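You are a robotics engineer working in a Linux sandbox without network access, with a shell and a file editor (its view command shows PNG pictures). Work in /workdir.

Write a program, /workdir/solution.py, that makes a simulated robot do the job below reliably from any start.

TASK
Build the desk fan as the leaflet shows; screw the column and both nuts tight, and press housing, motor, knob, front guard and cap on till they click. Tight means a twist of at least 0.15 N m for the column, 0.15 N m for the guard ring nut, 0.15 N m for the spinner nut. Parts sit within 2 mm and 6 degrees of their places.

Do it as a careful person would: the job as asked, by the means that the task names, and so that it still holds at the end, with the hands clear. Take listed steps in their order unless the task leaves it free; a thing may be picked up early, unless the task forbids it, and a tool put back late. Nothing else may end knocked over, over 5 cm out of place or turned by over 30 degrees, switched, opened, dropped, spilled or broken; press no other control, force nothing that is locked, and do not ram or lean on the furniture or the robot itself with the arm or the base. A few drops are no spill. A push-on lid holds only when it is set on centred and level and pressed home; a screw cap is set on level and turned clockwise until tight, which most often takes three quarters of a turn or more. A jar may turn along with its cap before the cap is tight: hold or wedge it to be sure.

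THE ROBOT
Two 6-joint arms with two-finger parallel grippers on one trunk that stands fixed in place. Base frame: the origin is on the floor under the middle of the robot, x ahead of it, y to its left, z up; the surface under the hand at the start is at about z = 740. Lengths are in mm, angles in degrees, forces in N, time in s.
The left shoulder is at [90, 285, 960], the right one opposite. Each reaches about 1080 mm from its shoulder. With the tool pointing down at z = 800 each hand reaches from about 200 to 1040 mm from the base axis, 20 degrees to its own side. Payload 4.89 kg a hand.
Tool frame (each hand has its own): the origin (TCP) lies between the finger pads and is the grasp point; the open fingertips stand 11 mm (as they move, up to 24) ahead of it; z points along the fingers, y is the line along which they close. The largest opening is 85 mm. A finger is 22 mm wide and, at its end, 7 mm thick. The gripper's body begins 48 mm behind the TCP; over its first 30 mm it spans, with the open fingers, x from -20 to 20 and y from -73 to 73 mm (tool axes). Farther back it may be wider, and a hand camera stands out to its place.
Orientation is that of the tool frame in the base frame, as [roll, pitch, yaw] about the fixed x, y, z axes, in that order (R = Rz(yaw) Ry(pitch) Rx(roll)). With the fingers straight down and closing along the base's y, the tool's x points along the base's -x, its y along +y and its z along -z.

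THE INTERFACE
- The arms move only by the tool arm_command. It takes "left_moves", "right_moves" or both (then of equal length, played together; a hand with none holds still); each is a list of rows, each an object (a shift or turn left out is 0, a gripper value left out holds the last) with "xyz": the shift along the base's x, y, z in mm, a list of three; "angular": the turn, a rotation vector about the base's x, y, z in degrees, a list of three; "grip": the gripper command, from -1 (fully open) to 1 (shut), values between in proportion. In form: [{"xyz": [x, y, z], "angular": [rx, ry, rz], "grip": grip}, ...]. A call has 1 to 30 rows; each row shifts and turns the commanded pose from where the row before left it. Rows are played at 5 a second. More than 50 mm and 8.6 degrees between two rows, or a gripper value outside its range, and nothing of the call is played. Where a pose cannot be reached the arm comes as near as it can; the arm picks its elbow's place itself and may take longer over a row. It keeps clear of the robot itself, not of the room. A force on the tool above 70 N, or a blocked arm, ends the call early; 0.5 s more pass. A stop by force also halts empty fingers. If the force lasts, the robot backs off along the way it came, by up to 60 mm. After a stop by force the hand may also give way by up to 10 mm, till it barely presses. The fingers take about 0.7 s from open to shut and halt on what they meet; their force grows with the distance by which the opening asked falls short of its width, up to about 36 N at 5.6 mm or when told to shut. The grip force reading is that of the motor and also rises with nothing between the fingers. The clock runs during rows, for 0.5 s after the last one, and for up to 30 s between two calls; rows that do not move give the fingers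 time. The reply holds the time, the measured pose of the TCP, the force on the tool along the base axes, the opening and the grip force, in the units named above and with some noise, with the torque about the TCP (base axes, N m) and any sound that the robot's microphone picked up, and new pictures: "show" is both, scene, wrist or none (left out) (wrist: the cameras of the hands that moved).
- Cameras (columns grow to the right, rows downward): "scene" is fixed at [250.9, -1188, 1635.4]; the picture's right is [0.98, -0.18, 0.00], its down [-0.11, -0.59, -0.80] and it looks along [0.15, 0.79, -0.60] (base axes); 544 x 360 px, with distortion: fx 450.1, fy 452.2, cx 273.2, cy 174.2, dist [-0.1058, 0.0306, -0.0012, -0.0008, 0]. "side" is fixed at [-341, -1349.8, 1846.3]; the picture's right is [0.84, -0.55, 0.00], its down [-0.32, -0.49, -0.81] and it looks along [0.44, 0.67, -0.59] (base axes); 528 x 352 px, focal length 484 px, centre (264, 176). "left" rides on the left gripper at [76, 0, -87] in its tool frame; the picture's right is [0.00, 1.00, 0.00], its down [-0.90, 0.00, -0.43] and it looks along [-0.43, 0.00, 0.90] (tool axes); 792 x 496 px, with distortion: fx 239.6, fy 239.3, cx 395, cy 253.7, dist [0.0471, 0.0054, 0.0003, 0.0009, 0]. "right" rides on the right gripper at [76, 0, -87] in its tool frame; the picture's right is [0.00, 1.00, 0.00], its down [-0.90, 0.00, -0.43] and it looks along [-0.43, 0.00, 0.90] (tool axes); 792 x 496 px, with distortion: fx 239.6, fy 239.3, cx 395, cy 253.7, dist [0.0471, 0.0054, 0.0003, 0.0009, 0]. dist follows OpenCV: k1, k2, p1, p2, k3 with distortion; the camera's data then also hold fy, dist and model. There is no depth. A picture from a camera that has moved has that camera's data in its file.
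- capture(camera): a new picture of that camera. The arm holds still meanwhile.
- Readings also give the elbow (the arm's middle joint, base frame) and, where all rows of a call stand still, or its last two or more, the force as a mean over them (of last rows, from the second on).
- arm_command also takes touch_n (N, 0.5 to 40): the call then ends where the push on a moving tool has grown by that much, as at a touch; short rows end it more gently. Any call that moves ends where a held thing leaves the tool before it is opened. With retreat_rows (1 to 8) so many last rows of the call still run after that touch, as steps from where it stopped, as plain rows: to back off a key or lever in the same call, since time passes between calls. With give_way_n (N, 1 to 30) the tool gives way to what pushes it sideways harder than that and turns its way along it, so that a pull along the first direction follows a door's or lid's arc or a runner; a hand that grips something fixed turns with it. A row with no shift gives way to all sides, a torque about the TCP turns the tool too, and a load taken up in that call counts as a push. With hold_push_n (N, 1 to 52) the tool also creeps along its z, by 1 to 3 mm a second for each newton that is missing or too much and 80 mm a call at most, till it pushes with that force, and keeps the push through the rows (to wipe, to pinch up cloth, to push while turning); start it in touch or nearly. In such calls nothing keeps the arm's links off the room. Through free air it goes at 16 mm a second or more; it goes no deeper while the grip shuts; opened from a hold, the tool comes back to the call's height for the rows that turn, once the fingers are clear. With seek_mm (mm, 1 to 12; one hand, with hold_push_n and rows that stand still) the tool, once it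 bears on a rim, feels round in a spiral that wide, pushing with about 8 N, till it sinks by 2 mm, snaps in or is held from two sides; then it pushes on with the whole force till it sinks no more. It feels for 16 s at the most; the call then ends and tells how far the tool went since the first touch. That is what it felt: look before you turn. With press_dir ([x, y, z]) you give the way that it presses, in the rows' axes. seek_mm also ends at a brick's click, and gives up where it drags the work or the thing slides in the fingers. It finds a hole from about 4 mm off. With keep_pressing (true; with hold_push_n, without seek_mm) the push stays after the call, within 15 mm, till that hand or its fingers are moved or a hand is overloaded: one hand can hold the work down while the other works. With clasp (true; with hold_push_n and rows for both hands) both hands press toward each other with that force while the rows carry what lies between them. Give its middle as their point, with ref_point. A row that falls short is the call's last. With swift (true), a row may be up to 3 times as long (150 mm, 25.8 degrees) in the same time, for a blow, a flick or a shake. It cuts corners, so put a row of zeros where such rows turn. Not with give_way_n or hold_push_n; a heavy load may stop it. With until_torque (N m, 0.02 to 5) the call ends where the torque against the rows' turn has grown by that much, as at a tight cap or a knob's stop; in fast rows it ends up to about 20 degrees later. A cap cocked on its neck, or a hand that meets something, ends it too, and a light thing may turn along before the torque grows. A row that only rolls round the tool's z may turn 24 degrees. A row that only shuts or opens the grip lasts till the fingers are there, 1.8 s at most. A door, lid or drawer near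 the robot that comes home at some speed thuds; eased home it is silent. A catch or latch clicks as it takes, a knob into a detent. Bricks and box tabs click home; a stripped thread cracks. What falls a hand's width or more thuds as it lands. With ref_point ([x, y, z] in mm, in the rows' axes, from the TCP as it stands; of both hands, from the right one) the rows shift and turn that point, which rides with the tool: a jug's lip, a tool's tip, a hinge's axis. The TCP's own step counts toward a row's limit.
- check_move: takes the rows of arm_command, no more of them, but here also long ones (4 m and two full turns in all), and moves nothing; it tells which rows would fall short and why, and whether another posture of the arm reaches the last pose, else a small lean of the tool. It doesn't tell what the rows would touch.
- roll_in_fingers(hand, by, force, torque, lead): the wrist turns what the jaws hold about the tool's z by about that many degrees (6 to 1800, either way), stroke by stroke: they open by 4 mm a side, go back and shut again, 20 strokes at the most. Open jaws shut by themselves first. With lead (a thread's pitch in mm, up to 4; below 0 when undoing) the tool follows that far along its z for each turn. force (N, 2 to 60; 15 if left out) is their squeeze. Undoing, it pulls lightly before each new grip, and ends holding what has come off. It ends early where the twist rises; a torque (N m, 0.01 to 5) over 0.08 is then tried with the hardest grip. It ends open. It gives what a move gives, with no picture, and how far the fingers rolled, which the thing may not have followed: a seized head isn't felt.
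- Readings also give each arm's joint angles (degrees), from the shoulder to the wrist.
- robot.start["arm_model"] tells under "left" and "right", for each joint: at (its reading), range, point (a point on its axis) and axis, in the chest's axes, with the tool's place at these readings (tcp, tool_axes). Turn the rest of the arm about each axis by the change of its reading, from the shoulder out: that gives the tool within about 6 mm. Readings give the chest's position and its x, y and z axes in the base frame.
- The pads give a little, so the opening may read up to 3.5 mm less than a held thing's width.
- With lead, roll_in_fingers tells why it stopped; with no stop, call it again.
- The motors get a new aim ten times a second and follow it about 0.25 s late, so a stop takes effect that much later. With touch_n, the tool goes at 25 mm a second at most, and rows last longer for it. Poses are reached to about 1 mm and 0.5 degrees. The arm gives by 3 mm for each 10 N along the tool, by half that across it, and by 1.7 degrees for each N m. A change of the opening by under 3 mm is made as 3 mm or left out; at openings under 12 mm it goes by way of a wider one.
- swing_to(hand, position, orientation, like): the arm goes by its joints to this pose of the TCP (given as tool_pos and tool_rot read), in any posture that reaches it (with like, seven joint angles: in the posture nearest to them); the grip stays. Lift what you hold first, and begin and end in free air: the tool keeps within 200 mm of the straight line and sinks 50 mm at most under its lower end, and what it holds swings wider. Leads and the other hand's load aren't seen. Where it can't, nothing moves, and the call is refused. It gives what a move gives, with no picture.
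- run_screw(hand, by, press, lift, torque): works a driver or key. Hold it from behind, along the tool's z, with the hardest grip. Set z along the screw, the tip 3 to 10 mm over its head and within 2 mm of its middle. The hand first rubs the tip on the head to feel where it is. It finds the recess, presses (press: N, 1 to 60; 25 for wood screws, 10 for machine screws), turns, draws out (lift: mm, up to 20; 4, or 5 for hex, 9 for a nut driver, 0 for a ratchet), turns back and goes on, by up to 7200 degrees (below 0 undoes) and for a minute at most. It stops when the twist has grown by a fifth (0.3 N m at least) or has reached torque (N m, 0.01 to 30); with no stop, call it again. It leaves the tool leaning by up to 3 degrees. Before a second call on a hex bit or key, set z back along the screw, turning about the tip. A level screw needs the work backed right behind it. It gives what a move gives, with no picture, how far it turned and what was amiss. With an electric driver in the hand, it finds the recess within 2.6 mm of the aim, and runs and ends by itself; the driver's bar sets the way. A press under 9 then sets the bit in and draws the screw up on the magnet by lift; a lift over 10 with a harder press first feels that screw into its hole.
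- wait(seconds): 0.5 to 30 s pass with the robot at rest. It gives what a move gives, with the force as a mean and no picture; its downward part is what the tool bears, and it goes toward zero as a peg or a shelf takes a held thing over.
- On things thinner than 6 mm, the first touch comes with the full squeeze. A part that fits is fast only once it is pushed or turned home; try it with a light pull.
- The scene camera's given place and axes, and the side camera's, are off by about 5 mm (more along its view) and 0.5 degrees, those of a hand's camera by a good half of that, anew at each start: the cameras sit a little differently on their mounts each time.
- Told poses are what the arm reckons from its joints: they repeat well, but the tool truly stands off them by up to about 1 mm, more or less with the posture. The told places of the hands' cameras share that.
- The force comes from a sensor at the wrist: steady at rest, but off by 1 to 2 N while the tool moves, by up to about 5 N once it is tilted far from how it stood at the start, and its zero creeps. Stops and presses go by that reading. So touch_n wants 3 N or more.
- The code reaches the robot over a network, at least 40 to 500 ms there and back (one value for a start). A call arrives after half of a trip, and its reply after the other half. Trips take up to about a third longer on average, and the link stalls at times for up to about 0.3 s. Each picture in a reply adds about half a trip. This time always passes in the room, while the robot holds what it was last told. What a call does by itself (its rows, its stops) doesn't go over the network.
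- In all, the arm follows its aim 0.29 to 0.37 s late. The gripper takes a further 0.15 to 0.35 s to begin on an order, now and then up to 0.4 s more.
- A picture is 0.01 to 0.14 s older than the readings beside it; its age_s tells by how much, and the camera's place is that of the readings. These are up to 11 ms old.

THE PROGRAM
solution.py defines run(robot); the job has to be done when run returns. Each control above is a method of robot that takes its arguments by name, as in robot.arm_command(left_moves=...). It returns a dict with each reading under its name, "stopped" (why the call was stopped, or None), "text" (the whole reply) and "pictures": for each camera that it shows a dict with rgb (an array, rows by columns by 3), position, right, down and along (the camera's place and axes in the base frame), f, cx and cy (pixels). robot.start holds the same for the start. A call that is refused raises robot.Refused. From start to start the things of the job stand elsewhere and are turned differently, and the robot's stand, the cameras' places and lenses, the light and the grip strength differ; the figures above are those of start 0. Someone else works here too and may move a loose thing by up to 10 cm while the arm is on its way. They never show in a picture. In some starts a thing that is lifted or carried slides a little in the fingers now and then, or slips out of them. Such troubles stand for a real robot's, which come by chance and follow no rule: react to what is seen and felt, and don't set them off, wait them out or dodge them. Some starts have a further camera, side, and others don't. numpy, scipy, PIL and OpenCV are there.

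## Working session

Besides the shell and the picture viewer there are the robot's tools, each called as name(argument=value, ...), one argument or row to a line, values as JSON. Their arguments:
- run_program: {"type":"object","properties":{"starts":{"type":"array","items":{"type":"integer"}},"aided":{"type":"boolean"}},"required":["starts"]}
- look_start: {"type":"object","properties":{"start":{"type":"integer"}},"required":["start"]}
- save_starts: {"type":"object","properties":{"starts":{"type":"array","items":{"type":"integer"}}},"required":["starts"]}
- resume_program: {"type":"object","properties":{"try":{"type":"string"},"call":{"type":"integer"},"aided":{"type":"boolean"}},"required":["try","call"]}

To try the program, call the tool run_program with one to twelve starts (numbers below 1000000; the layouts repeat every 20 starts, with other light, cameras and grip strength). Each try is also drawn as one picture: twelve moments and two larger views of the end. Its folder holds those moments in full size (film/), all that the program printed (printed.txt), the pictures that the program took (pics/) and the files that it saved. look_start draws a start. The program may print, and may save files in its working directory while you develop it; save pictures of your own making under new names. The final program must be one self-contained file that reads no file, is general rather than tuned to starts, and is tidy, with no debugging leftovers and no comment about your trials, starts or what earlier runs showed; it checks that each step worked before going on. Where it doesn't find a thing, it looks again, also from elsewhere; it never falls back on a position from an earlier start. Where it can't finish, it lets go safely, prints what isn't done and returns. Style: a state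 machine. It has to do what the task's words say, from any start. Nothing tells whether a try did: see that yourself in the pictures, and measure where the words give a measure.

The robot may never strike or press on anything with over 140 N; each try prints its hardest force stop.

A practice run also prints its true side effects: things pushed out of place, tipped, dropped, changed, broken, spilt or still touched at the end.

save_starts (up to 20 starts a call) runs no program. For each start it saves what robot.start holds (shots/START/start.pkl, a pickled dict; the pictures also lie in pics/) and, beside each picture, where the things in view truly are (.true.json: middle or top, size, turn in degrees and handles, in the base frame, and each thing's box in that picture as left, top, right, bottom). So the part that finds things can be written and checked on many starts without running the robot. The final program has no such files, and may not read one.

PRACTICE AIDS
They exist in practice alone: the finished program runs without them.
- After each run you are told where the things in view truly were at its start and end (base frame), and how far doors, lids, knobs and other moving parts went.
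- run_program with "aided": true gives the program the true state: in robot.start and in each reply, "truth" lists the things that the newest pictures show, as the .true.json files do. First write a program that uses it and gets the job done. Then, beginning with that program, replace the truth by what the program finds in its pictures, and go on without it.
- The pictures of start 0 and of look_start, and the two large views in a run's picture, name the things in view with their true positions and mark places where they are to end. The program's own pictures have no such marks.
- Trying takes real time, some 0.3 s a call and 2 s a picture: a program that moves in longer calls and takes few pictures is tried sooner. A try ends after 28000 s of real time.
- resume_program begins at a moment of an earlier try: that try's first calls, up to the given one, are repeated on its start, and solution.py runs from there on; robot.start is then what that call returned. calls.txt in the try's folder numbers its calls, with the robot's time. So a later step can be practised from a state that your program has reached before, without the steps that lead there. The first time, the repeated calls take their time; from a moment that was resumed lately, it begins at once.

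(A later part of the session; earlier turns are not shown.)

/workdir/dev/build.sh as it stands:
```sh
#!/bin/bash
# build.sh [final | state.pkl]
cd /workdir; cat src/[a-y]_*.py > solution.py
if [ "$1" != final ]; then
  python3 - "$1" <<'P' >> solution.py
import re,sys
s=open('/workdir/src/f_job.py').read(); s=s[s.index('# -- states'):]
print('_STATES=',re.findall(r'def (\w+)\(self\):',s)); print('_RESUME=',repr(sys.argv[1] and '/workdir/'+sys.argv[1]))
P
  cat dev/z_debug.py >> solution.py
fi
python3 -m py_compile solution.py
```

run_program(
  starts=[320,322,324,327,329,331,334,336],
  aided=true,
)

```text
start 320: the program ran to its end; ended at 4446 s after 2025 calls; force stops 0; side effects: none; picture: runs/064_start320/film.png
truly, at the start (base frame, mm): desk fan base middle [450.0, -33.0, 769.0], turned -89.0 degrees; ballast weight middle [339.0, -62.0, 751.0], turned 157.0 degrees; ballast weight middle [302.0, 280.0, 751.0], turned 162.0 degrees; battery pack middle [628.0, 326.0, 751.0], turned -106.0 degrees; speed switch middle [350.0, 250.0, 759.0], turned -135.0 degrees; base cover middle [432.0, 127.0, 755.0], turned 163.0 degrees; rear guard middle [502.0, 337.0, 760.0], turned -94.0 degrees; propeller middle [522.0, -201.0, 752.0], turned 94.0 degrees; column middle [327.0, 384.0, 754.0], turned 167.0 degrees; speed knob middle [560.0, 62.0, 747.0], turned -107.0 degrees; motor housing middle [370.0, -206.0, 770.0], turned -90.0 degrees; desk fan motor middle [281.0, -158.0, 754.0], turned 111.0 degrees; guard ring nut middle [343.0, -291.0, 746.0], turned -89.0 degrees; spinner nut middle [303.0, -401.0, 749.0], turned -116.0 degrees; front guard middle [511.0, -405.0, 767.0], turned -61.0 degrees; hub cap middle [582.0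, -58.0, 747.0], turned -85.0 degrees
truly, at the end (base frame, mm): desk fan base middle [457.0, -37.0, 769.0], turned -91.0 degrees; ballast weight middle [457.0, -4.0, 755.0], turned -91.0 degrees; ballast weight middle [456.0, -69.0, 755.0], turned -91.0 degrees; battery pack middle [490.0, -38.0, 755.0], turned 89.0 degrees; speed switch middle [421.0, -37.0, 763.0], turned -1.0 degrees; base cover middle [457.0, -37.0, 769.0], turned -90.0 degrees; rear guard middle [457.0, -36.0, 904.0], turned -145.0 degrees; propeller middle [455.0, -36.0, 924.0], turned 75.0 degrees; column middle [457.0, -37.0, 817.0], turned -145.0 degrees; speed knob middle [421.0, -37.0, 782.0], turned 162.0 degrees; motor housing middle [457.0, -37.0, 869.0], turned -76.0 degrees; desk fan motor middle [457.0, -37.0, 910.0], turned -46.0 degrees; guard ring nut middle [457.0, -37.0, 893.0], turned -79.0 degrees; spinner nut middle [457.0, -37.0, 945.0], turned -51.0 degrees; front guard middle [440.0, -140.0, 772.0], turned 19.0 degrees; hub cap middle [628.0, -320.0, 747.0], turned -105.0 degrees
carry: the ballast weight was dropped
carry: the ballast weight was dropped
verify: the speed switch does not show in its seat
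move_aside: the motor was dropped
carry: the propeller was dropped
carry: the spinner nut was dropped
move_aside: the spinner nut was dropped
carry: the front guard was dropped
prepare: the front guard does not come to stand within reach
prepare: the front guard does not come to stand within reach
prepare: the front guard does not come to stand within reach
prepare: the front guard does not come to stand within reach
pick: the fingers did not close on the front guard
prepare: the front guard does not come to stand within reach
prepare: the front guard does not come to stand within reach
pick: the fingers did not close on the front guard
prepare: the front guard does not come to stand within reach
not fitted: front guard, hub cap

start 322: the program ran to its end; ended at 1785 s after 870 calls; force stops 0; side effects: none; picture: runs/064_start322/film.png
truly, at the start (base frame, mm): desk fan base middle [649.0, -10.0, 769.0], turned -82.0 degrees; ballast weight middle [559.0, 289.0, 751.0], turned 79.0 degrees; ballast weight middle [590.0, 101.0, 751.0], turned 131.0 degrees; battery pack middle [666.0, 387.0, 751.0], turned -70.0 degrees; speed switch middle [525.0, 67.0, 759.0], turned 105.0 degrees; base cover middle [706.0, 144.0, 755.0], turned -89.0 degrees; rear guard middle [785.0, 332.0, 760.0], turned -95.0 degrees; propeller middle [672.0, -194.0, 752.0], turned 122.0 degrees; column middle [642.0, 300.0, 754.0], turned 143.0 degrees; speed knob middle [759.0, 33.0, 747.0], turned -86.0 degrees; motor housing middle [525.0, -88.0, 770.0], turned -67.0 degrees; desk fan motor middle [472.0, -223.0, 778.0], turned -60.0 degrees; guard ring nut middle [534.0, -328.0, 746.0], turned -101.0 degrees; spinner nut middle [547.0, -398.0, 749.0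], turned -75.0 degrees; front guard middle [708.0, -386.0, 767.0], turned -113.0 degrees; hub cap middle [769.0, -61.0, 747.0], turned -86.0 degrees
truly, at the end (base frame, mm): desk fan base middle [652.0, -12.0, 769.0], turned -83.0 degrees; ballast weight middle [656.0, -44.0, 755.0], turned -83.0 degrees; ballast weight middle [648.0, 20.0, 755.0], turned 97.0 degrees; battery pack middle [685.0, -8.0, 755.0], turned -84.0 degrees; speed switch middle [616.0, -17.0, 763.0], turned -83.0 degrees; base cover middle [652.0, -12.0, 769.0], turned -83.0 degrees; rear guard middle [652.0, -12.0, 904.0], turned -115.0 degrees; propeller middle [650.0, -12.0, 924.0], turned 115.0 degrees; column middle [652.0, -12.0, 817.0], turned 142.0 degrees; speed knob middle [616.0, -17.0, 782.0], turned -101.0 degrees; motor housing middle [652.0, -12.0, 869.0], turned -61.0 degrees; desk fan motor middle [652.0, -12.0, 910.0], turned -53.0 degrees; guard ring nut middle [652.0, -12.0, 893.0], turned -82.0 degrees; spinner nut middle [652.0, -12.0, 945.0], turned -78.0 degrees; front guard middle [652.0, -12.0, 945.0], turned -86.0 degrees; hub cap middle [652.0, -12.0, 970.0], turned -113.0 degrees
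carry: the speed knob was dropped
move_aside: the column was dropped
carry: the rear guard was dropped
carry: the rear guard was dropped
carry: the rear guard was dropped
carry: the spinner nut was dropped
carry: the spinner nut was dropped
carry: the spinner nut was dropped
the fan is built

start 324: the program ran to its end; ended at 1415 s after 665 calls; force stops 0; side effects: none; picture: runs/064_start324/film.png
truly, at the start (base frame, mm): desk fan base middle [637.0, -18.0, 769.0], turned -91.0 degrees; ballast weight middle [474.0, 297.0, 751.0], turned 77.0 degrees; ballast weight middle [530.0, 120.0, 751.0], turned 151.0 degrees; battery pack middle [604.0, 383.0, 751.0], turned 21.0 degrees; speed switch middle [539.0, 29.0, 759.0], turned 152.0 degrees; base cover middle [686.0, 142.0, 755.0], turned -98.0 degrees; rear guard middle [739.0, 364.0, 760.0], turned -71.0 degrees; propeller middle [750.0, -171.0, 752.0], turned 162.0 degrees; column middle [544.0, 350.0, 754.0], turned -96.0 degrees; speed knob middle [738.0, -31.0, 747.0], turned -96.0 degrees; motor housing middle [523.0, -150.0, 770.0], turned -142.0 degrees; desk fan motor middle [644.0, -216.0, 778.0], turned -111.0 degrees; guard ring nut middle [557.0, -288.0, 746.0], turned -74.0 degrees; spinner nut middle [476.0, -292.0, 749.0], turned -121.0 degrees; front guard middle [774.0, -370.0, 767.0], turned -147.0 degrees; hub cap middle [799.0, -33.0, 747.0], turned -80.0 degrees
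truly, at the end (base frame, mm): desk fan base middle [639.0, -16.0, 769.0], turned -91.0 degrees; ballast weight middle [637.0, -48.0, 755.0], turned 89.0 degrees; ballast weight middle [639.0, 15.0, 755.0], turned 89.0 degrees; battery pack middle [671.0, -17.0, 755.0], turned -92.0 degrees; speed switch middle [602.0, -15.0, 763.0], turned -91.0 degrees; base cover middle [638.0, -16.0, 769.0], turned -91.0 degrees; rear guard middle [638.0, -17.0, 904.0], turned -136.0 degrees; propeller middle [637.0, -18.0, 924.0], turned 159.0 degrees; column middle [639.0, -16.0, 817.0], turned 154.0 degrees; speed knob middle [602.0, -15.0, 782.0], turned -97.0 degrees; motor housing middle [639.0, -16.0, 869.0], turned -133.0 degrees; desk fan motor middle [639.0, -16.0, 910.0], turned -100.0 degrees; guard ring nut middle [639.0, -16.0, 893.0], turned -46.0 degrees; spinner nut middle [639.0, -16.0, 945.0], turned -135.0 degrees; front guard middle [638.0, -17.0, 945.0], turned -120.0 degrees; hub cap middle [638.0, -17.0, 970.0], turned -36.0 degrees
carry: the ballast weight was dropped
carry: the speed switch slipped out of the fingers
carry: the rear guard was dropped
the fan is built

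start 327: the program ran to its end; ended at 2370 s after 1014 calls; force stops 0; side effects: none; picture: runs/064_start327/film.png
truly, at the start (base frame, mm): desk fan base middle [607.0, 19.0, 769.0], turned -130.0 degrees; ballast weight middle [609.0, 305.0, 751.0], turned 65.0 degrees; ballast weight middle [599.0, 411.0, 751.0], turned 179.0 degrees; battery pack middle [824.0, 428.0, 751.0], turned 111.0 degrees; speed switch middle [675.0, 137.0, 759.0], turned 148.0 degrees; base cover middle [821.0, 109.0, 755.0], turned -90.0 degrees; rear guard middle [814.0, 311.0, 760.0], turned -90.0 degrees; propeller middle [789.0, -189.0, 752.0], turned -178.0 degrees; column middle [678.0, 398.0, 754.0], turned 177.0 degrees; speed knob middle [872.0, 10.0, 747.0], turned 2.0 degrees; motor housing middle [635.0, -117.0, 770.0], turned -102.0 degrees; desk fan motor middle [621.0, -249.0, 778.0], turned -115.0 degrees; guard ring nut middle [683.0, -263.0, 746.0], turned -90.0 degrees; spinner nut middle [642.0, -377.0, 749.0], turned 138.0 degrees; front guard middle [879.0, -358.0, 767.0], turned -71.0 degrees; hub cap middle [759.0, -82.0, 747.0], turned 38.0 degrees
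truly, at the end (base frame, mm): desk fan base middle [613.0, 16.0, 769.0], turned -130.0 degrees; ballast weight middle [633.0, 40.0, 755.0], turned 50.0 degrees; ballast weight middle [593.0, -9.0, 755.0], turned 50.0 degrees; battery pack middle [638.0, -6.0, 755.0], turned -130.0 degrees; speed switch middle [585.0, 38.0, 763.0], turned -130.0 degrees; base cover middle [613.0, 16.0, 769.0], turned -126.0 degrees; rear guard middle [614.0, 16.0, 904.0], turned -94.0 degrees; propeller middle [612.0, 14.0, 924.0], turned -176.0 degrees; column middle [613.0, 16.0, 817.0], turned 21.0 degrees; speed knob middle [585.0, 39.0, 782.0], turned 144.0 degrees; motor housing middle [613.0, 16.0, 869.0], turned -99.0 degrees; desk fan motor middle [613.0, 16.0, 910.0], turned -97.0 degrees; guard ring nut middle [613.0, 16.0, 893.0], turned -75.0 degrees; spinner nut middle [613.0, 16.0, 945.0], turned 152.0 degrees; front guard middle [614.0, 16.0, 945.0], turned -37.0 degrees; hub cap middle [614.0, 16.0, 970.0], turned 43.0 degrees
carry: the speed knob was dropped
carry: the speed knob was dropped
move_aside: the column slipped out of the fingers
move_aside: the column was dropped
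insert: the rear guard does not go into its seat
inspect: the rear guard is not where it was
insert: the rear guard does not go into its seat
carry: the spinner nut was dropped
the fan is built

start 329: the program ran to its end; ended at 1910 s after 803 calls; force stops 0; side effects: none; picture: runs/064_start329/film.png
truly, at the start (base frame, mm): desk fan base middle [580.0, 12.0, 769.0], turned 155.0 degrees; ballast weight middle [722.0, -59.0, 751.0], turned 14.0 degrees; ballast weight middle [753.0, 2.0, 751.0], turned -90.0 degrees; battery pack middle [640.0, 176.0, 751.0], turned -145.0 degrees; speed switch middle [690.0, 336.0, 759.0], turned 14.0 degrees; base cover middle [828.0, 127.0, 755.0], turned 66.0 degrees; rear guard middle [895.0, 345.0, 760.0], turned -73.0 degrees; propeller middle [850.0, -177.0, 752.0], turned 10.0 degrees; column middle [755.0, 371.0, 754.0], turned -110.0 degrees; speed knob middle [895.0, -16.0, 747.0], turned -155.0 degrees; motor housing middle [628.0, -131.0, 770.0], turned -93.0 degrees; desk fan motor middle [654.0, -228.0, 754.0], turned -151.0 degrees; guard ring nut middle [625.0, -310.0, 746.0], turned -83.0 degrees; spinner nut middle [578.0, -248.0, 749.0], turned -44.0 degrees; front guard middle [861.0, -372.0, 767.0], turned -66.0 degrees; hub cap middle [881.0, -73.0, 747.0], turned 96.0 degrees
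truly, at the end (base frame, mm): desk fan base middle [582.0, 10.0, 769.0], turned 154.0 degrees; ballast weight middle [611.0, -4.0, 755.0], turned -26.0 degrees; ballast weight middle [554.0, 24.0, 755.0], turned 155.0 degrees; battery pack middle [568.0, -20.0, 755.0], turned -26.0 degrees; speed switch middle [598.0, 43.0, 763.0], turned 64.0 degrees; base cover middle [582.0, 10.0, 769.0], turned 153.0 degrees; rear guard middle [582.0, 10.0, 904.0], turned -98.0 degrees; propeller middle [582.0, 12.0, 924.0], turned 15.0 degrees; column middle [582.0, 10.0, 817.0], turned 130.0 degrees; speed knob middle [598.0, 43.0, 782.0], turned 120.0 degrees; motor housing middle [582.0, 10.0, 869.0], turned -88.0 degrees; desk fan motor middle [582.0, 10.0, 910.0], turned 124.0 degrees; guard ring nut middle [582.0, 10.0, 893.0], turned -78.0 degrees; spinner nut middle [582.0, 10.0, 945.0], turned -46.0 degrees; front guard middle [582.0, 10.0, 945.0], turned -27.0 degrees; hub cap middle [582.0, 10.0, 970.0], turned 105.0 degrees
carry: the ballast weight was dropped
carry: the base cover was dropped
carry: the base cover was dropped
pick: the fingers did not close on the speed knob
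pick: the left hand has no free way
carry: the rear guard was dropped
the fan is built

start 331: the program ran to its end; ended at 1750 s after 749 calls; force stops 0; side effects: none; picture: runs/064_start331/film.png
truly, at the start (base frame, mm): desk fan base middle [745.0, -30.0, 769.0], turned 0.0 degrees; ballast weight middle [590.0, -32.0, 751.0], turned 144.0 degrees; ballast weight middle [927.0, 29.0, 751.0], turned 47.0 degrees; battery pack middle [651.0, 337.0, 751.0], turned -178.0 degrees; speed switch middle [732.0, 74.0, 759.0], turned 159.0 degrees; base cover middle [857.0, 147.0, 755.0], turned -14.0 degrees; rear guard middle [914.0, 323.0, 760.0], turned 100.0 degrees; propeller middle [866.0, -177.0, 752.0], turned -83.0 degrees; column middle [596.0, 360.0, 773.0], turned -58.0 degrees; speed knob middle [841.0, 3.0, 747.0], turned -91.0 degrees; motor housing middle [625.0, -115.0, 770.0], turned -78.0 degrees; desk fan motor middle [688.0, -237.0, 778.0], turned -70.0 degrees; guard ring nut middle [646.0, -318.0, 746.0], turned -122.0 degrees; spinner nut middle [656.0, -415.0, 749.0], turned -90.0 degrees; front guard middle [787.0, -401.0, 767.0], turned -83.0 degrees; hub cap middle [905.0, -60.0, 747.0], turned 20.0 degrees
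truly, at the end (base frame, mm): desk fan base middle [748.0, -26.0, 769.0], turned -2.0 degrees; ballast weight middle [780.0, -27.0, 755.0], turned -2.0 degrees; ballast weight middle [717.0, -25.0, 755.0], turned -2.0 degrees; battery pack middle [750.0, 7.0, 755.0], turned 178.0 degrees; speed switch middle [747.0, -63.0, 763.0], turned -2.0 degrees; base cover middle [748.0, -26.0, 769.0], turned -3.0 degrees; rear guard middle [748.0, -26.0, 904.0], turned 72.0 degrees; propeller middle [750.0, -27.0, 924.0], turned -91.0 degrees; column middle [748.0, -26.0, 817.0], turned -103.0 degrees; speed knob middle [747.0, -63.0, 782.0], turned -69.0 degrees; motor housing middle [748.0, -26.0, 869.0], turned -72.0 degrees; desk fan motor middle [748.0, -26.0, 910.0], turned -52.0 degrees; guard ring nut middle [748.0, -26.0, 893.0], turned -101.0 degrees; spinner nut middle [748.0, -26.0, 945.0], turned -80.0 degrees; front guard middle [748.0, -26.0, 945.0], turned -61.0 degrees; hub cap middle [748.0, -26.0, 970.0], turned 69.0 degrees
carry: the ballast weight was dropped
carry: the speed knob was dropped
carry: the guard ring nut was dropped
carry: the guard ring nut was dropped
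carry: the guard ring nut was dropped
the fan is built

start 334: the program ran to its end; ended at 2007 s after 943 calls; force stops 0; side effects: none; picture: runs/064_start334/film.png
truly, at the start (base frame, mm): desk fan base middle [615.0, -38.0, 769.0], turned -90.0 degrees; ballast weight middle [541.0, 136.0, 751.0], turned 119.0 degrees; ballast weight middle [472.0, 358.0, 751.0], turned 160.0 degrees; battery pack middle [484.0, 74.0, 751.0], turned 31.0 degrees; speed switch middle [629.0, 253.0, 759.0], turned -134.0 degrees; base cover middle [667.0, 135.0, 755.0], turned 156.0 degrees; rear guard middle [750.0, 331.0, 760.0], turned -86.0 degrees; propeller middle [672.0, -187.0, 752.0], turned -14.0 degrees; column middle [603.0, 309.0, 754.0], turned -175.0 degrees; speed knob middle [804.0, 61.0, 747.0], turned -39.0 degrees; motor housing middle [479.0, -79.0, 770.0], turned -76.0 degrees; desk fan motor middle [468.0, -159.0, 778.0], turned -121.0 degrees; guard ring nut middle [515.0, -234.0, 746.0], turned -86.0 degrees; spinner nut middle [546.0, -411.0, 749.0], turned -125.0 degrees; front guard middle [746.0, -359.0, 767.0], turned -82.0 degrees; hub cap middle [719.0, 8.0, 747.0], turned -81.0 degrees
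truly, at the end (base frame, mm): desk fan base middle [623.0, -43.0, 769.0], turned -91.0 degrees; ballast weight middle [624.0, -11.0, 755.0], turned 89.0 degrees; ballast weight middle [622.0, -75.0, 755.0], turned -91.0 degrees; battery pack middle [656.0, -44.0, 755.0], turned -91.0 degrees; speed switch middle [587.0, -42.0, 763.0], turned -91.0 degrees; base cover middle [623.0, -43.0, 769.0], turned -91.0 degrees; rear guard middle [623.0, -43.0, 904.0], turned -114.0 degrees; propeller middle [624.0, -41.0, 924.0], turned -12.0 degrees; column middle [623.0, -43.0, 817.0], turned -145.0 degrees; speed knob middle [587.0, -42.0, 782.0], turned -101.0 degrees; motor housing middle [623.0, -43.0, 869.0], turned -101.0 degrees; desk fan motor middle [623.0, -43.0, 910.0], turned -121.0 degrees; guard ring nut middle [623.0, -43.0, 893.0], turned -89.0 degrees; spinner nut middle [623.0, -43.0, 945.0], turned -121.0 degrees; front guard middle [623.0, -43.0, 945.0], turned -52.0 degrees; hub cap middle [623.0, -43.0, 970.0], turned -53.0 degrees
move_aside: the hub cap was dropped
carry: the speed switch was dropped
carry: the base cover was dropped
carry: the motor housing was dropped
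pick: the fingers did not close on the spinner nut
move_aside: the hub cap was dropped
move_aside: the hub cap was dropped
move_aside: the hub cap was dropped
the fan is built

start 336: the program ran to its end; ended at 2020 s after 1024 calls; force stops 0; side effects: none; picture: runs/064_start336/film.png
truly, at the start (base frame, mm): desk fan base middle [539.0, 90.0, 769.0], turned 114.0 degrees; ballast weight middle [716.0, 79.0, 751.0], turned -129.0 degrees; ballast weight middle [625.0, 369.0, 751.0], turned -30.0 degrees; battery pack middle [531.0, 388.0, 751.0], turned 102.0 degrees; speed switch middle [802.0, 242.0, 759.0], turned 154.0 degrees; base cover middle [618.0, 258.0, 755.0], turned 94.0 degrees; rear guard middle [804.0, 451.0, 760.0], turned -62.0 degrees; propeller middle [789.0, -80.0, 752.0], turned -80.0 degrees; column middle [615.0, 484.0, 754.0], turned -173.0 degrees; speed knob middle [854.0, 189.0, 747.0], turned -30.0 degrees; motor housing middle [648.0, -81.0, 770.0], turned -63.0 degrees; desk fan motor middle [532.0, -44.0, 778.0], turned -113.0 degrees; guard ring nut middle [555.0, -196.0, 746.0], turned -63.0 degrees; spinner nut middle [641.0, -283.0, 749.0], turned -53.0 degrees; front guard middle [827.0, -280.0, 767.0], turned -117.0 degrees; hub cap middle [732.0, 159.0, 747.0], turned -80.0 degrees
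truly, at the end (base frame, mm): desk fan base middle [540.0, 93.0, 769.0], turned 115.0 degrees; ballast weight middle [527.0, 122.0, 755.0], turned -65.0 degrees; ballast weight middle [554.0, 65.0, 755.0], turned 115.0 degrees; battery pack middle [510.0, 79.0, 755.0], turned 116.0 degrees; speed switch middle [572.0, 108.0, 763.0], turned 114.0 degrees; base cover middle [540.0, 93.0, 769.0], turned 114.0 degrees; rear guard middle [540.0, 92.0, 904.0], turned -95.0 degrees; propeller middle [542.0, 93.0, 924.0], turned -77.0 degrees; column middle [540.0, 93.0, 817.0], turned -133.0 degrees; speed knob middle [572.0, 108.0, 782.0], turned -35.0 degrees; motor housing middle [540.0, 93.0, 869.0], turned -47.0 degrees; desk fan motor middle [540.0, 93.0, 910.0], turned -102.0 degrees; guard ring nut middle [540.0, 93.0, 893.0], turned -61.0 degrees; spinner nut middle [540.0, 93.0, 945.0], turned -46.0 degrees; front guard middle [540.0, 92.0, 945.0], turned -69.0 degrees; hub cap middle [540.0, 92.0, 970.0], turned -95.0 degrees
carry: the battery pack slipped out of the fingers
carry: the base cover slipped out of the fingers
carry: the base cover was dropped
pick: the fingers did not close on the base cover
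carry: the motor housing was dropped
carry: the rear guard was dropped
carry: the guard ring nut was dropped
move_aside: the guard ring nut was dropped
carry: the guard ring nut was dropped
carry: the spinner nut was dropped
move_aside: the spinner nut was dropped
carry: the spinner nut was dropped
carry: the hub cap was dropped
the fan is built
```

```bash
cd /workdir && cp dev/final_v4.py solution.py && dev/build.sh final && cmp solution.py dev/final_v4.py && wc -l solution.py && ls runs | tail -20
```

```text
2430 solution.py
063_start300
063_start301
063_start302
063_start304
063_start305
063_start306
063_start307
063_start308
063_start312
063_start315
063_start318
063_start319
064_start320
064_start322
064_start324
064_start327
064_start329
064_start331
064_start334
064_start336
```

```bash
cd /workdir && ls runs/064_start320 && tail -40 runs/064_start320/log.txt && tail -5 runs/064_start320/printed.txt
```

```text
calls.txt
case_030.pkl
case_042.pkl
case_047.pkl
case_067.pkl
case_077.pkl
case_082.pkl
case_109.pkl
case_114.pkl
case_119.pkl
case_135.pkl
case_140.pkl
case_145.pkl
case_168.pkl
case_173.pkl
case_188.pkl
case_193.pkl
case_198.pkl
case_215.pkl
case_220.pkl
case_225.pkl
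case_237.pkl
case_242.pkl
case_247.pkl
case_252.pkl
case_257.pkl
case_262.pkl
case_267.pkl
case_272.pkl
case_277.pkl
case_282.pkl
case_299.pkl
case_304.pkl
case_309.pkl
case_314.pkl
case_319.pkl
case_336.pkl
case_341.pkl
case_346.pkl
case_351.pkl
case_356.pkl
case_373.pkl
case_378.pkl
case_383.pkl
case_388.pkl
case_393.pkl
case_410.pkl
case_415.pkl
case_432.pkl
case_437.pkl
case_442.pkl
case_447.pkl
case_464.pkl
case_469.pkl
case_474.pkl
case_479.pkl
case_484.pkl
case_501.pkl
case_506.pkl
case_511.pkl
case_516.pkl
case_521.pkl
case_526.pkl
film
film.png
log.txt
pics
printed.txt
solution.py
state_1029.pkl
state_1050.pkl
state_110.pkl
state_1126.pkl
state_1167.pkl
state_1183.pkl
state_1202.pkl
state_1221.pkl
state_1237.pkl
state_1253.pkl
state_1269.pkl
state_1285.pkl
state_1301.pkl
state_1341.pkl
state_1357.pkl
state_137.pkl
state_1373.pkl
state_1391.pkl
state_1407.pkl
state_1447.pkl
state_1463.pkl
state_1479.pkl
state_1497.pkl
state_1515.pkl
state_1555.pkl
state_1573.pkl
state_1591.pkl
state_1609.pkl
state_1625.pkl
state_1665.pkl
state_1683.pkl
state_169.pkl
state_1737.pkl
state_1753.pkl
state_1769.pkl
state_1785.pkl
state_1825.pkl
state_1843.pkl
state_1859.pkl
state_1875.pkl
state_1891.pkl
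state_1931.pkl
state_1949.pkl
state_1974.pkl
state_1992.pkl
state_2008.pkl
state_2024.pkl
state_227.pkl
state_262.pkl
state_296.pkl
state_322.pkl
state_347.pkl
state_375.pkl
state_402.pkl
state_423.pkl
state_451.pkl
state_477.pkl
state_529.pkl
state_563.pkl
state_584.pkl
state_61.pkl
state_618.pkl
state_651.pkl
state_682.pkl
state_708.pkl
state_763.pkl
state_790.pkl
state_809.pkl
state_83.pkl
state_839.pkl
state_878.pkl
state_909.pkl
state_937.pkl
state_997.pkl
v001.json
v001.png
v002.json
v002.png
v003.json
v003.png
v004.json
v004.png
v005.json
v005.png
v006.json
v006.png
v007.json
v007.png
v008.json
v008.png
v009.json
v009.png
v010.json
v010.png
v011.json
v011.png
v012.json
v012.png
v013.json
v013.png
v014.json
v014.png
v015.json
v015.png
v016.json
v016.png
v017.json
v017.png
v018.json
v018.png
v019.json
v019.png
v020.json
v020.png
v021.json
v021.png
v022.json
v022.png
v023.json
v023.png
v024.json
v024.png
v025.json
v025.png
v026.json
v026.png
v027.json
v027.png
v028.json
v028.png
v029.json
v029.png
v030.json
v030.png
v031.json
v031.png
v032.json
v032.png
v033.json
v033.png
v034.json
v034.png
v035.json
v035.png
v036.json
v036.png
v037.json
v037.png
v038.json
v038.png
v039.json
v039.png
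v040.json
v040.png
v041.json
v041.png
v042.json
v042.png
v043.json
v043.png
v044.json
v044.png
v045.json
v045.png
v046.json
v046.png
v047.json
v047.png
v048.json
v048.png
v049.json
v049.png
v050.json
v050.png
v051.json
v051.png
v052.json
v052.png
v053.json
v053.png
v054.json
v054.png
v055.json
v055.png
v056.json
v056.png
v057.json
v057.png
v058.json
v058.png
v059.json
v059.png
v060.json
v060.png
v061.json
v061.png
v062.json
v062.png
v063.json
v063.png
v064.json
v064.png
v065.json
v065.png
v066.json
v066.png
v067.json
v067.png
v068.json
v068.png
v069.json
v069.png
v070.json
v070.png
v071.json
v071.png
v072.json
v072.png
v073.json
v073.png
v074.json
v074.png
v075.json
v075.png
v076.json
v076.png
v077.json
v077.png
v078.json
v078.png
v079.json
v079.png
v080.json
v080.png
v081.json
v081.png
v082.json
v082.png
v083.json
v083.png
v084.json
v084.png
v085.json
v085.png
v086.json
v086.png
v087.json
v087.png
v088.json
v088.png
v089.json
v089.png
v090.json
v090.png
v091.json
v091.png
v092.json
v092.png
v093.json
v093.png
v094.json
v094.png
v095.json
v095.png
v096.json
v096.png
v097.json
v097.png
v098.json
v098.png
v099.json
v099.png
v100.json
v100.png
v101.json
v101.png
v102.json
v102.png
v103.json
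v103.png
v104.json
v104.png
v105.json
v105.png
v106.json
v106.png
v107.json
v107.png
v108.json
v108.png
v109.json
v109.png
v110.json
v110.png
v111.json
v111.png
v112.json
v112.png
v113.json
v113.png
v114.json
v114.png
v115.json
v115.png
v116.json
v116.png
v117.json
v117.png
v118.json
v118.png
v119.json
v119.png
v120.json
v120.png
v121.json
v121.png
v122.json
v122.png
v123.json
v123.png
v124.json
v124.png
v125.json
v125.png
v126.json
v126.png
v127.json
v127.png
v128.json
v128.png
v129.json
v129.png
v130.json
v130.png
v131.json
v131.png
v132.json
v132.png
v133.json
v133.png
v134.json
v134.png
v135.json
v135.png
v136.json
v136.png
v137.json
v137.png
v138.json
v138.png
v139.json
v139.png
v140.json
v140.png
v141.json
v141.png
v142.json
v142.png
v143.json
v143.png
v144.json
v144.png
v145.json
v145.png
v146.json
v146.png
v147.json
v147.png
v148.json
v148.png
v149.json
v149.png
v150.json
v150.png
v151.json
v151.png
v152.json
v152.png
v153.json
v153.png
v154.json
v154.png
v155.json
v155.png
v156.json
v156.png
v157.json
v157.png
v158.json
v158.png
v159.json
v159.png
v160.json
v160.png
v161.json
v161.png
v162.json
v162.png
v163.json
v163.png
v164.json
v164.png
v165.json
v165.png
v166.json
v166.png
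v167.json
v167.png
v168.json
v168.png
v169.json
v169.png
v170.json
v170.png
v171.json
v171.png
v172.json
v172.png
v173.json
v173.png
v174.json
v174.png
v175.json
v175.png
v176.json
v176.png
v177.json
v177.png
v178.json
v178.png
v179.json
v179.png
v180.json
v180.png
v181.json
v181.png
v182.json
v182.png
v183.json
v183.png
v184.json
v184.png
v185.json
v185.png
v186.json
v186.png
v187.json
v187.png
v188.json
v188.png
v189.json
v189.png
v190.json
v190.png
v191.json
v191.png
v192.json
v192.png
v193.json
v193.png
v194.json
v194.png
v195.json
v195.png
v196.json
v196.png
v197.json
v197.png
v198.json
v198.png
v199.json
v199.png
v200.json
v200.png
v201.json
v201.png
v202.json
v202.png
v203.json
v203.png
v204.json
v204.png
v205.json
v205.png
v206.json
v206.png
v207.json
v207.png
v208.json
v208.png
v209.json
v209.png
v210.json
v210.png
v211.json
v211.png
v212.json
v212.png
v213.json
v213.png
v214.json
v214.png
v215.json
v215.png
v216.json
v216.png
v217.json
v217.png
v218.json
v218.png
v219.json
v219.png
v220.json
v220.png
v221.json
v221.png
v222.json
v222.png
v223.json
v223.png
v224.json
v224.png
v225.json
v225.png
v226.json
v226.png
v227.json
v227.png
v228.json
v228.png
v229.json
v229.png
v230.json
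v230.png
v231.json
v231.png
v232.json
v232.png
v233.json
v233.png
v234.json
v234.png
v235.json
v235.png
v236.json
v236.png
v237.json
v237.png
v238.json
v238.png
v239.json
v239.png
v240.json
v240.png
v241.json
v241.png
v242.json
v242.png
v243.json
v243.png
v244.json
v244.png
v245.json
v245.png
v246.json
v246.png
v247.json
v247.png
v248.json
v248.png
v249.json
v249.png
v250.json
v250.png
v251.json
v251.png
v252.json
v252.png
v253.json
v253.png
v254.json
v254.png
v255.json
v255.png
v256.json
v256.png
v257.json
v257.png
v258.json
v258.png
v259.json
v259.png
v260.json
v260.png
v261.json
v261.png
v262.json
v262.png
v263.json
v263.png
v264.json
v264.png
v265.json
v265.png
v266.json
v266.png
v267.json
v267.png
v268.json
v268.png
v269.json
v269.png
v270.json
v270.png
v271.json
v271.png
v272.json
v272.png
v273.json
v273.png
v274.json
v274.png
v275.json
v275.png
v276.json
v276.png
v277.json
v277.png
v278.json
v278.png
v279.json
v279.png
v280.json
v280.png
v281.json
v281.png
v282.json
v282.png
v283.json
v283.png
v284.json
v284.png
v285.json
v285.png
v286.json
v286.png
v287.json
v287.png
v288.json
v288.png
v289.json
v289.png
v290.json
v290.png
v291.json
v291.png
v292.json
v292.png
v293.json
v293.png
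v294.json
v294.png
v295.json
v295.png
v296.json
v296.png
v297.json
v297.png
v298.json
v298.png
v299.json
v299.png
v300.json
v300.png
v301.json
v301.png
v302.json
v302.png
v303.json
v303.png
v304.json
v304.png
v305.json
v305.png
v306.json
v306.png
v307.json
v307.png
v308.json
v308.png
v309.json
v309.png
v310.json
v310.png
v311.json
v311.png
v312.json
v312.png
v313.json
v313.png
v314.json
v314.png
v315.json
v315.png
v316.json
v316.png
v317.json
v317.png
v318.json
v318.png
v319.json
v319.png
v320.json
v320.png
v321.json
v321.png
v322.json
v322.png
v323.json
v323.png
v324.json
v324.png
v325.json
v325.png
v326.json
v326.png
v327.json
v327.png
v328.json
v328.png
v329.json
v329.png
v330.json
v330.png
v331.json
v331.png
v332.json
v332.png
v333.json
v333.png
v334.json
v334.png
v335.json
v335.png
v336.json
v336.png
v337.json
v337.png
v338.json
v338.png
v339.json
v339.png
v340.json
v340.png
v341.json
v341.png
v342.json
v342.png
v343.json
v343.png
v344.json
v344.png
v345.json
v345.png
v346.json
v346.png
v347.json
v347.png
v348.json
v348.png
v349.json
v349.png
v350.json
v350.png
v351.json
v351.png
v352.json
v352.png
v353.json
v353.png
v354.json
v354.png
v355.json
v355.png
v356.json
v356.png
v357.json
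v357.png
v358.json
v358.png
v359.json
v359.png
v360.json
v360.png
v361.json
v361.png
v362.json
v362.png
v363.json
v363.png
v364.json
v364.png
v365.json
v365.png
v366.json
v366.png
v367.json
v367.png
v368.json
v368.png
v369.json
v369.png
v370.json
v370.png
v371.json
v371.png
v372.json
v372.png
v373.json
v373.png
v374.json
v374.png
v375.json
v375.png
v376.json
v376.png
v377.json
v377.png
v378.json
v378.png
v379.json
v379.png
v380.json
v380.png
v381.json
v381.png
v382.json
v382.png
v383.json
v383.png
v384.json
v384.png
v385.json
v385.png
v386.json
v386.png
v387.json
v387.png
v388.json
v388.png
v389.json
v389.png
v390.json
v390.png
v391.json
v391.png
v392.json
v392.png
v393.json
v393.png
v394.json
v394.png
v395.json
v395.png
v396.json
v396.png
v397.json
v397.png
v398.json
v398.png
v399.json
v399.png
v400.json
v400.png
v401.json
v401.png
v402.json
v402.png
v403.json
v403.png
v404.json
v404.png
v405.json
v405.png
v406.json
v406.png
v407.json
v407.png
v408.json
v408.png
v409.json
v409.png
v410.json
v410.png
v411.json
v411.png
v412.json
v412.png
v413.json
v413.png
v414.json
v414.png
v415.json
v415.png
v416.json
v416.png
v417.json
v417.png
v418.json
v418.png
v419.json
v419.png
v420.json
v420.png
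v421.json
v421.png
v422.json
v422.png
v423.json
v423.png
v424.json
v424.png
v425.json
v425.png
v426.json
v426.png
v427.json
v427.png
v428.json
v428.png
v429.json
v429.png
v430.json
v430.png
v431.json
v431.png
v432.json
v432.png
v433.json
v433.png
v434.json
v434.png
v435.json
v435.png
v436.json
v436.png
v437.json
v437.png
v438.json
v438.png
v439.json
v439.png
v440.json
v440.png
v441.json
v441.png
v442.json
v442.png
v443.json
v443.png
v444.json
v444.png
v445.json
v445.png
v446.json
v446.png
v447.json
v447.png
v448.json
v448.png
v449.json
v449.png
v450.json
v450.png
v451.json
v451.png
v452.json
v452.png
v453.json
v453.png
v454.json
v454.png
v455.json
v455.png
v456.json
v456.png
v457.json
v457.png
v458.json
v458.png
v459.json
v459.png
v460.json
v460.png
v461.json
v461.png
v462.json
v462.png
v463.json
v463.png
v464.json
v464.png
v465.json
v465.png
v466.json
v466.png
v467.json
v467.png
v468.json
v468.png
v469.json
v469.png
v470.json
v470.png
v471.json
v471.png
v472.json
v472.png
v473.json
v473.png
v474.json
v474.png
v475.json
v475.png
v476.json
v476.png
v477.json
v477.png
v478.json
v478.png
v479.json
v479.png
v480.json
v480.png
v481.json
v481.png
v482.json
v482.png
v483.json
v483.png
v484.json
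v484.png
v485.json
v485.png
v486.json
v486.png
v487.json
v487.png
v488.json
v488.png
v489.json
v489.png
v490.json
v490.png
v491.json
v491.png
v492.json
v492.png
v493.json
v493.png
v494.json
v494.png
v495.json
v495.png
v496.json
v496.png
v497.json
v497.png
v498.json
v498.png
v499.json
v499.png
v500.json
v500.png
v501.json
v501.png
v502.json
v502.png
v503.json
v503.png
v504.json
v504.png
v505.json
v505.png
v506.json
v506.png
v507.json
v507.png
v508.json
v508.png
v509.json
v509.png
v510.json
v510.png
v511.json
v511.png
v512.json
v512.png
v513.json
v513.png
v514.json
v514.png
v515.json
v515.png
v516.json
v516.png
v517.json
v517.png
v518.json
v518.png
v519.json
v519.png
v520.json
v520.png
v521.json
v521.png
v522.json
v522.png
v523.json
v523.png
v524.json
v524.png
v525.json
v525.png
v526.json
v526.png
      c1954 r 6x {'touch_n': 5} p[433.8, -170.6, 848.3] r[-180.0, -14.2, 78.6] F[-0.4, 0.2, 1.9] T[-0.04, -0.11, -0.09] g54.5
      c1955 r 1x {} p[433.9, -170.7, 848.3] r[-180.0, -14.2, 78.5] F[0.0, 0.3, 1.7] T[-0.04, -0.07, -0.08] g0.0
      c1956 r 1x {} p[433.9, -170.7, 848.3] r[-180.0, -14.2, 78.5] F[-0.1, 0.4, 1.5] T[-0.05, -0.08, -0.08] g45.5
  SETBACK the fingers did not close on the front guard
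[13] recover c1956 t4279 real 2661 
      c1958 r 1x {} p[433.9, -170.7, 848.3] r[-180.0, -14.2, 78.5] F[-0.2, 0.2, 2.1] T[-0.04, -0.1, -0.09] g45.5
[13] study c1959 t4284 real 2662 
      c1960 r 1x {} p[431.4, -179.5, 886.5] r[-180.0, -14.2, 78.6] F[0.0, 0.2, 1.5] T[-0.03, -0.07, -0.1] g85.2
    case_511 front guard 5 views spot [437.0, -158.0, 755.0] FOUND [440.0, -140.0, 775.0] t163 score 1.16 err [0.1, 0.3, 2.8] tyaw 19.0 tilt 157 foot 706.0
[13] choose c1974 t4304 real 2674 
[13] prepare c1974 t4304 real 2674 
[13] drag c1974 t4304 real 2674 
      c1975 r 1x {} p[459.9, -180.6, 881.7] r[-179.9, 0.1, -44.9] F[-1.3, -0.5, 0.3] T[0.13, -0.29, -0.08] g0.0
      c1979 r 30x {'touch_n': 3.5} p[440.5, -138.7, 811.9] r[180.0, -25.2, 60.1] F[-0.5, 0.4, 2.5] T[-0.08, -0.1, -0.14] g0.0 stopped in row 19 (right hand): the force on the tool changed by as much as was asked; the commanded pose now lies on the row's line, as far along as 
      c1980 r 14x {'hold_push_n': 4, 'press_dir': [0, 0, -1]} p[420.7, -173.5, 808.1] r[180.0, -25.2, 60.1] F[-0.5, 0.8, 1.7] T[-0.12, -0.06, -0.15] g0.0
[13] study c1981 t4335 real 2683 
      c1982 r 1x {} p[419.4, -174.4, 868.2] r[179.7, -25.0, 60.2] F[0.1, 0.3, 1.6] T[-0.06, -0.02, -0.12] g84.8
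    case_516 front guard 5 views spot [430.0, -157.0, 775.0] FOUND [439.0, -144.0, 781.0] t158 score 0.97 err [-0.6, -3.6, 9.0] tyaw 19.0 tilt 157 foot 706.0
[13] choose c1992 t4355 real 2696 
[13] prepare c1992 t4355 real 2696 
[13] drag c1992 t4355 real 2696 
      c1993 r 1x {} p[453.1, -180.4, 901.8] r[179.9, 0.0, -44.6] F[-0.9, 0.2, 0.5] T[0.02, -0.22, -0.07] g0.0
      c1995 r 30x {'touch_n': 3.5} p[439.7, -142.9, 840.6] r[-179.9, -0.1, -119.7] F[-0.8, -0.1, 2.0] T[0.09, -0.18, -0.05] g0.0 stopped in row 12 (right hand): the force on the tool changed by as much as was asked; the commanded pose now lies on the row's line, as far along as 
      c1996 r 14x {'hold_push_n': 4, 'press_dir': [0, 0, -1]} p[432.5, -182.3, 836.2] r[-179.9, -0.1, -120.1] F[-0.6, 0.1, 0.8] T[0.06, -0.13, -0.06] g0.0
[13] study c1997 t4372 real 2704 
      c1998 r 1x {} p[432.7, -182.2, 878.4] r[179.7, 0.0, -120.1] F[-0.6, -0.1, 0.6] T[0.08, -0.15, -0.09] g85.2
    case_521 front guard 5 views spot [436.0, -163.0, 781.0] FOUND [439.0, -143.0, 781.0] t159 score 0.95 err [-0.5, -3.2, 8.9] tyaw 19.0 tilt 157 foot 706.0
[13] choose c2008 t4394 real 2716 
[13] prepare c2008 t4394 real 2716 
[13] drag c2008 t4394 real 2717 
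      c2009 r 1x {} p[444.4, -131.3, 907.5] r[179.7, 0.0, 74.4] F[-0.8, 0.1, 1.4] T[0.04, -0.18, -0.06] g0.0
      c2011 r 30x {'touch_n': 3.5} p[441.0, -142.8, 840.3] r[-179.8, 0.1, -120.0] F[-0.3, -0.1, 2.0] T[0.11, -0.14, -0.06] g0.0 stopped in row 12 (right hand): the force on the tool changed by as much as was asked; the commanded pose now lies on the row's line, as far along as 
      c2012 r 14x {'hold_push_n': 4, 'press_dir': [0, 0, -1]} p[433.3, -182.6, 835.6] r[-179.8, 0.0, -120.0] F[-0.4, 0.4, 0.9] T[0.01, -0.12, -0.06] g0.0
[13] study c2013 t4415 real 2723 
      c2014 r 1x {} p[432.5, -182.7, 877.5] r[-179.8, 0.0, -120.1] F[-1.3, -0.3, 0.7] T[0.12, -0.27, -0.08] g85.2
    case_526 front guard 5 views spot [436.0, -163.0, 781.0] FOUND [440.0, -141.0, 771.0] t155 score 1.06 err [0.1, -1.3, -1.0] tyaw 19.0 tilt 157 foot 706.0
[13] choose c2024 t4437 real 2736 
[13] prepare c2024 t4437 real 2736 
  SETBACK the front guard does not come to stand within reach
[13] finish c2024 t4437 real 2736 
prepare: the front guard does not come to stand within reach
prepare: the front guard does not come to stand within reach
pick: the fingers did not close on the front guard
prepare: the front guard does not come to stand within reach
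not fitted: front guard, hub cap
```

View /workdir/runs/064_start320/v524.png

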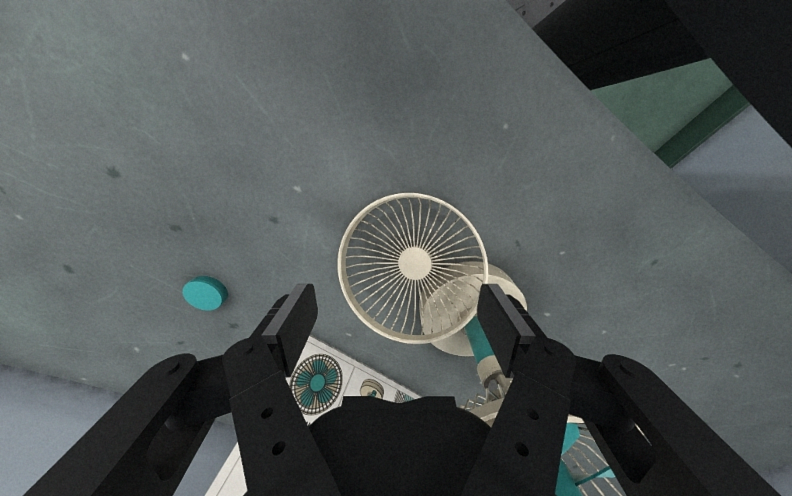

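```bash
cd /workdir && wc -l src/*.py && grep -n "def \|^class " src/e_plan.py src/f_job.py
```

```text
   108 src/a_geometry.py
   346 src/b_parts.py
   468 src/c_vision.py
   270 src/c_whereabouts.py
   209 src/d_arm.py
   400 src/e_plan.py
   629 src/f_job.py
  2430 total
src/e_plan.py:3:def fitting_grips(kind):
src/e_plan.py:14:def pinches(kind, up):
src/e_plan.py:33:def stances_after(kind, way):
src/e_plan.py:47:def pinching(width, way, contact, approach):
src/e_plan.py:58:class Grasp:
src/e_plan.py:67:class Plan:
src/e_plan.py:79:class Bench:
src/e_plan.py:82:    def __init__(self, arms):
src/e_plan.py:87:    def things(self, without=()):
src/e_plan.py:91:    def fan_for(self, kind):
src/e_plan.py:97:    def clearance(self, balls, without=(), table=True):
src/e_plan.py:109:    def hand_clearance(self, tools, gap, load=None, without=()):
src/e_plan.py:112:    def links_are_clear(self, arm, postures, margin):
src/e_plan.py:115:    def arms_are_apart(self, arm, postures, parked=False):
src/e_plan.py:123:    def can_reach(self, arm, tools):
src/e_plan.py:129:    def way_out(self, tool, gap, load=None, without=()):
src/e_plan.py:143:    def crossings(self, arm, start, end):
src/e_plan.py:186:    def route(self, arm, goal, into=()):
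src/e_plan.py:191:        def is_free(poses):
src/e_plan.py:199:    def free_turn(self, arm, way):
src/e_plan.py:208:    def outlooks(self, arm, spot, yaw, distance, slant=0.0, spread=180):
src/e_plan.py:225:    def openings(self, thing, on_part, width):
src/e_plan.py:240:    def fitting_grasps(self, thing):
src/e_plan.py:246:    def tidying_grasps(self, thing):
src/e_plan.py:278:    def reachable(self, grasps, thing, arms):
src/e_plan.py:280:        def cost(option):
src/e_plan.py:292:    def seat_for(self, arm, load, step, near):
src/e_plan.py:298:        def cost(put):
src/e_plan.py:309:    def spot_for(self, arm, load, up, near, without=()):
src/e_plan.py:340:    def fitting_plans(self, thing, step, arms):
src/e_plan.py:347:    def in_the_way(self, thing, step):
src/e_plan.py:357:    def soon_overhung(self, step):
src/e_plan.py:370:    def plans(self, thing, step, arms):
src/e_plan.py:379:    def drags(self, thing, arms):
src/e_plan.py:394:    def plans_in_seat(self, thing, seat, arms):
src/f_job.py:3:class Job:
src/f_job.py:18:    def __init__(self, robot):
src/f_job.py:30:    def begin_step(self, done):
src/f_job.py:39:    def look_for(self, leads, other=None):
src/f_job.py:45:    def step(self):
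src/f_job.py:49:    def seat(self):
src/f_job.py:53:    def sought(self):
src/f_job.py:56:    def run(self):
src/f_job.py:69:    def arms_for(self, place):
src/f_job.py:72:    def travel(self, arm, goals, into=()):
src/f_job.py:87:    def back_out(self, arm):
src/f_job.py:101:    def park(self, arm):
src/f_job.py:106:    def make_room_for(self, arm):
src/f_job.py:111:    def make_ready_to_look(self, arm):
src/f_job.py:117:    def survey(self):
src/f_job.py:129:    def take_stock(self, views):
src/f_job.py:145:    def calibrate(self, arm):
src/f_job.py:163:    def sweep(self, views, kind):
src/f_job.py:173:    def find_faint_parts(self, views):
src/f_job.py:181:    def look_down(self, arm, thing, yaw, distance=145.0):
src/f_job.py:187:    def look_round(self, spot):
src/f_job.py:204:    def find_part(self, views, kind, spot):
src/f_job.py:215:    def examine(self, arm, thing, yaw):
src/f_job.py:228:    def examine_fan(self, arm, yaw):
src/f_job.py:242:    def switch_stands(self, views):
src/f_job.py:246:    def twist_in_seat(self, thing):
src/f_job.py:249:    def rise_in_seat(self, thing):
src/f_job.py:256:    def first_plan(self, thing, arms):
src/f_job.py:259:    def height_of_load(self):
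src/f_job.py:262:    def is_in_seat(self, early):
src/f_job.py:271:    def is_fast(self, arm):
src/f_job.py:278:    def wind_back(self):
src/f_job.py:289:    def turn_on(self, pace, push, torque):
src/f_job.py:295:    def set_down(self, arm, aside):
src/f_job.py:310:    def set_up(self):
src/f_job.py:329:    def search(self):
src/f_job.py:344:    def study(self):
src/f_job.py:363:    def choose(self):
src/f_job.py:379:    def prepare(self):
src/f_job.py:397:    def drag(self):
src/f_job.py:413:    def inspect(self):
src/f_job.py:430:    def pick(self):
src/f_job.py:455:    def move_aside(self):
src/f_job.py:460:    def carry(self):
src/f_job.py:483:    def insert(self):
src/f_job.py:509:    def press(self):
src/f_job.py:519:    def screw(self):
src/f_job.py:528:    def tighten(self):
src/f_job.py:536:    def release(self):
src/f_job.py:545:    def verify(self):
src/f_job.py:562:    def advance(self):
src/f_job.py:567:    def turn_back(self):
src/f_job.py:575:    def recover(self):
src/f_job.py:612:    def finish(self):
src/f_job.py:626:def run(robot):
```

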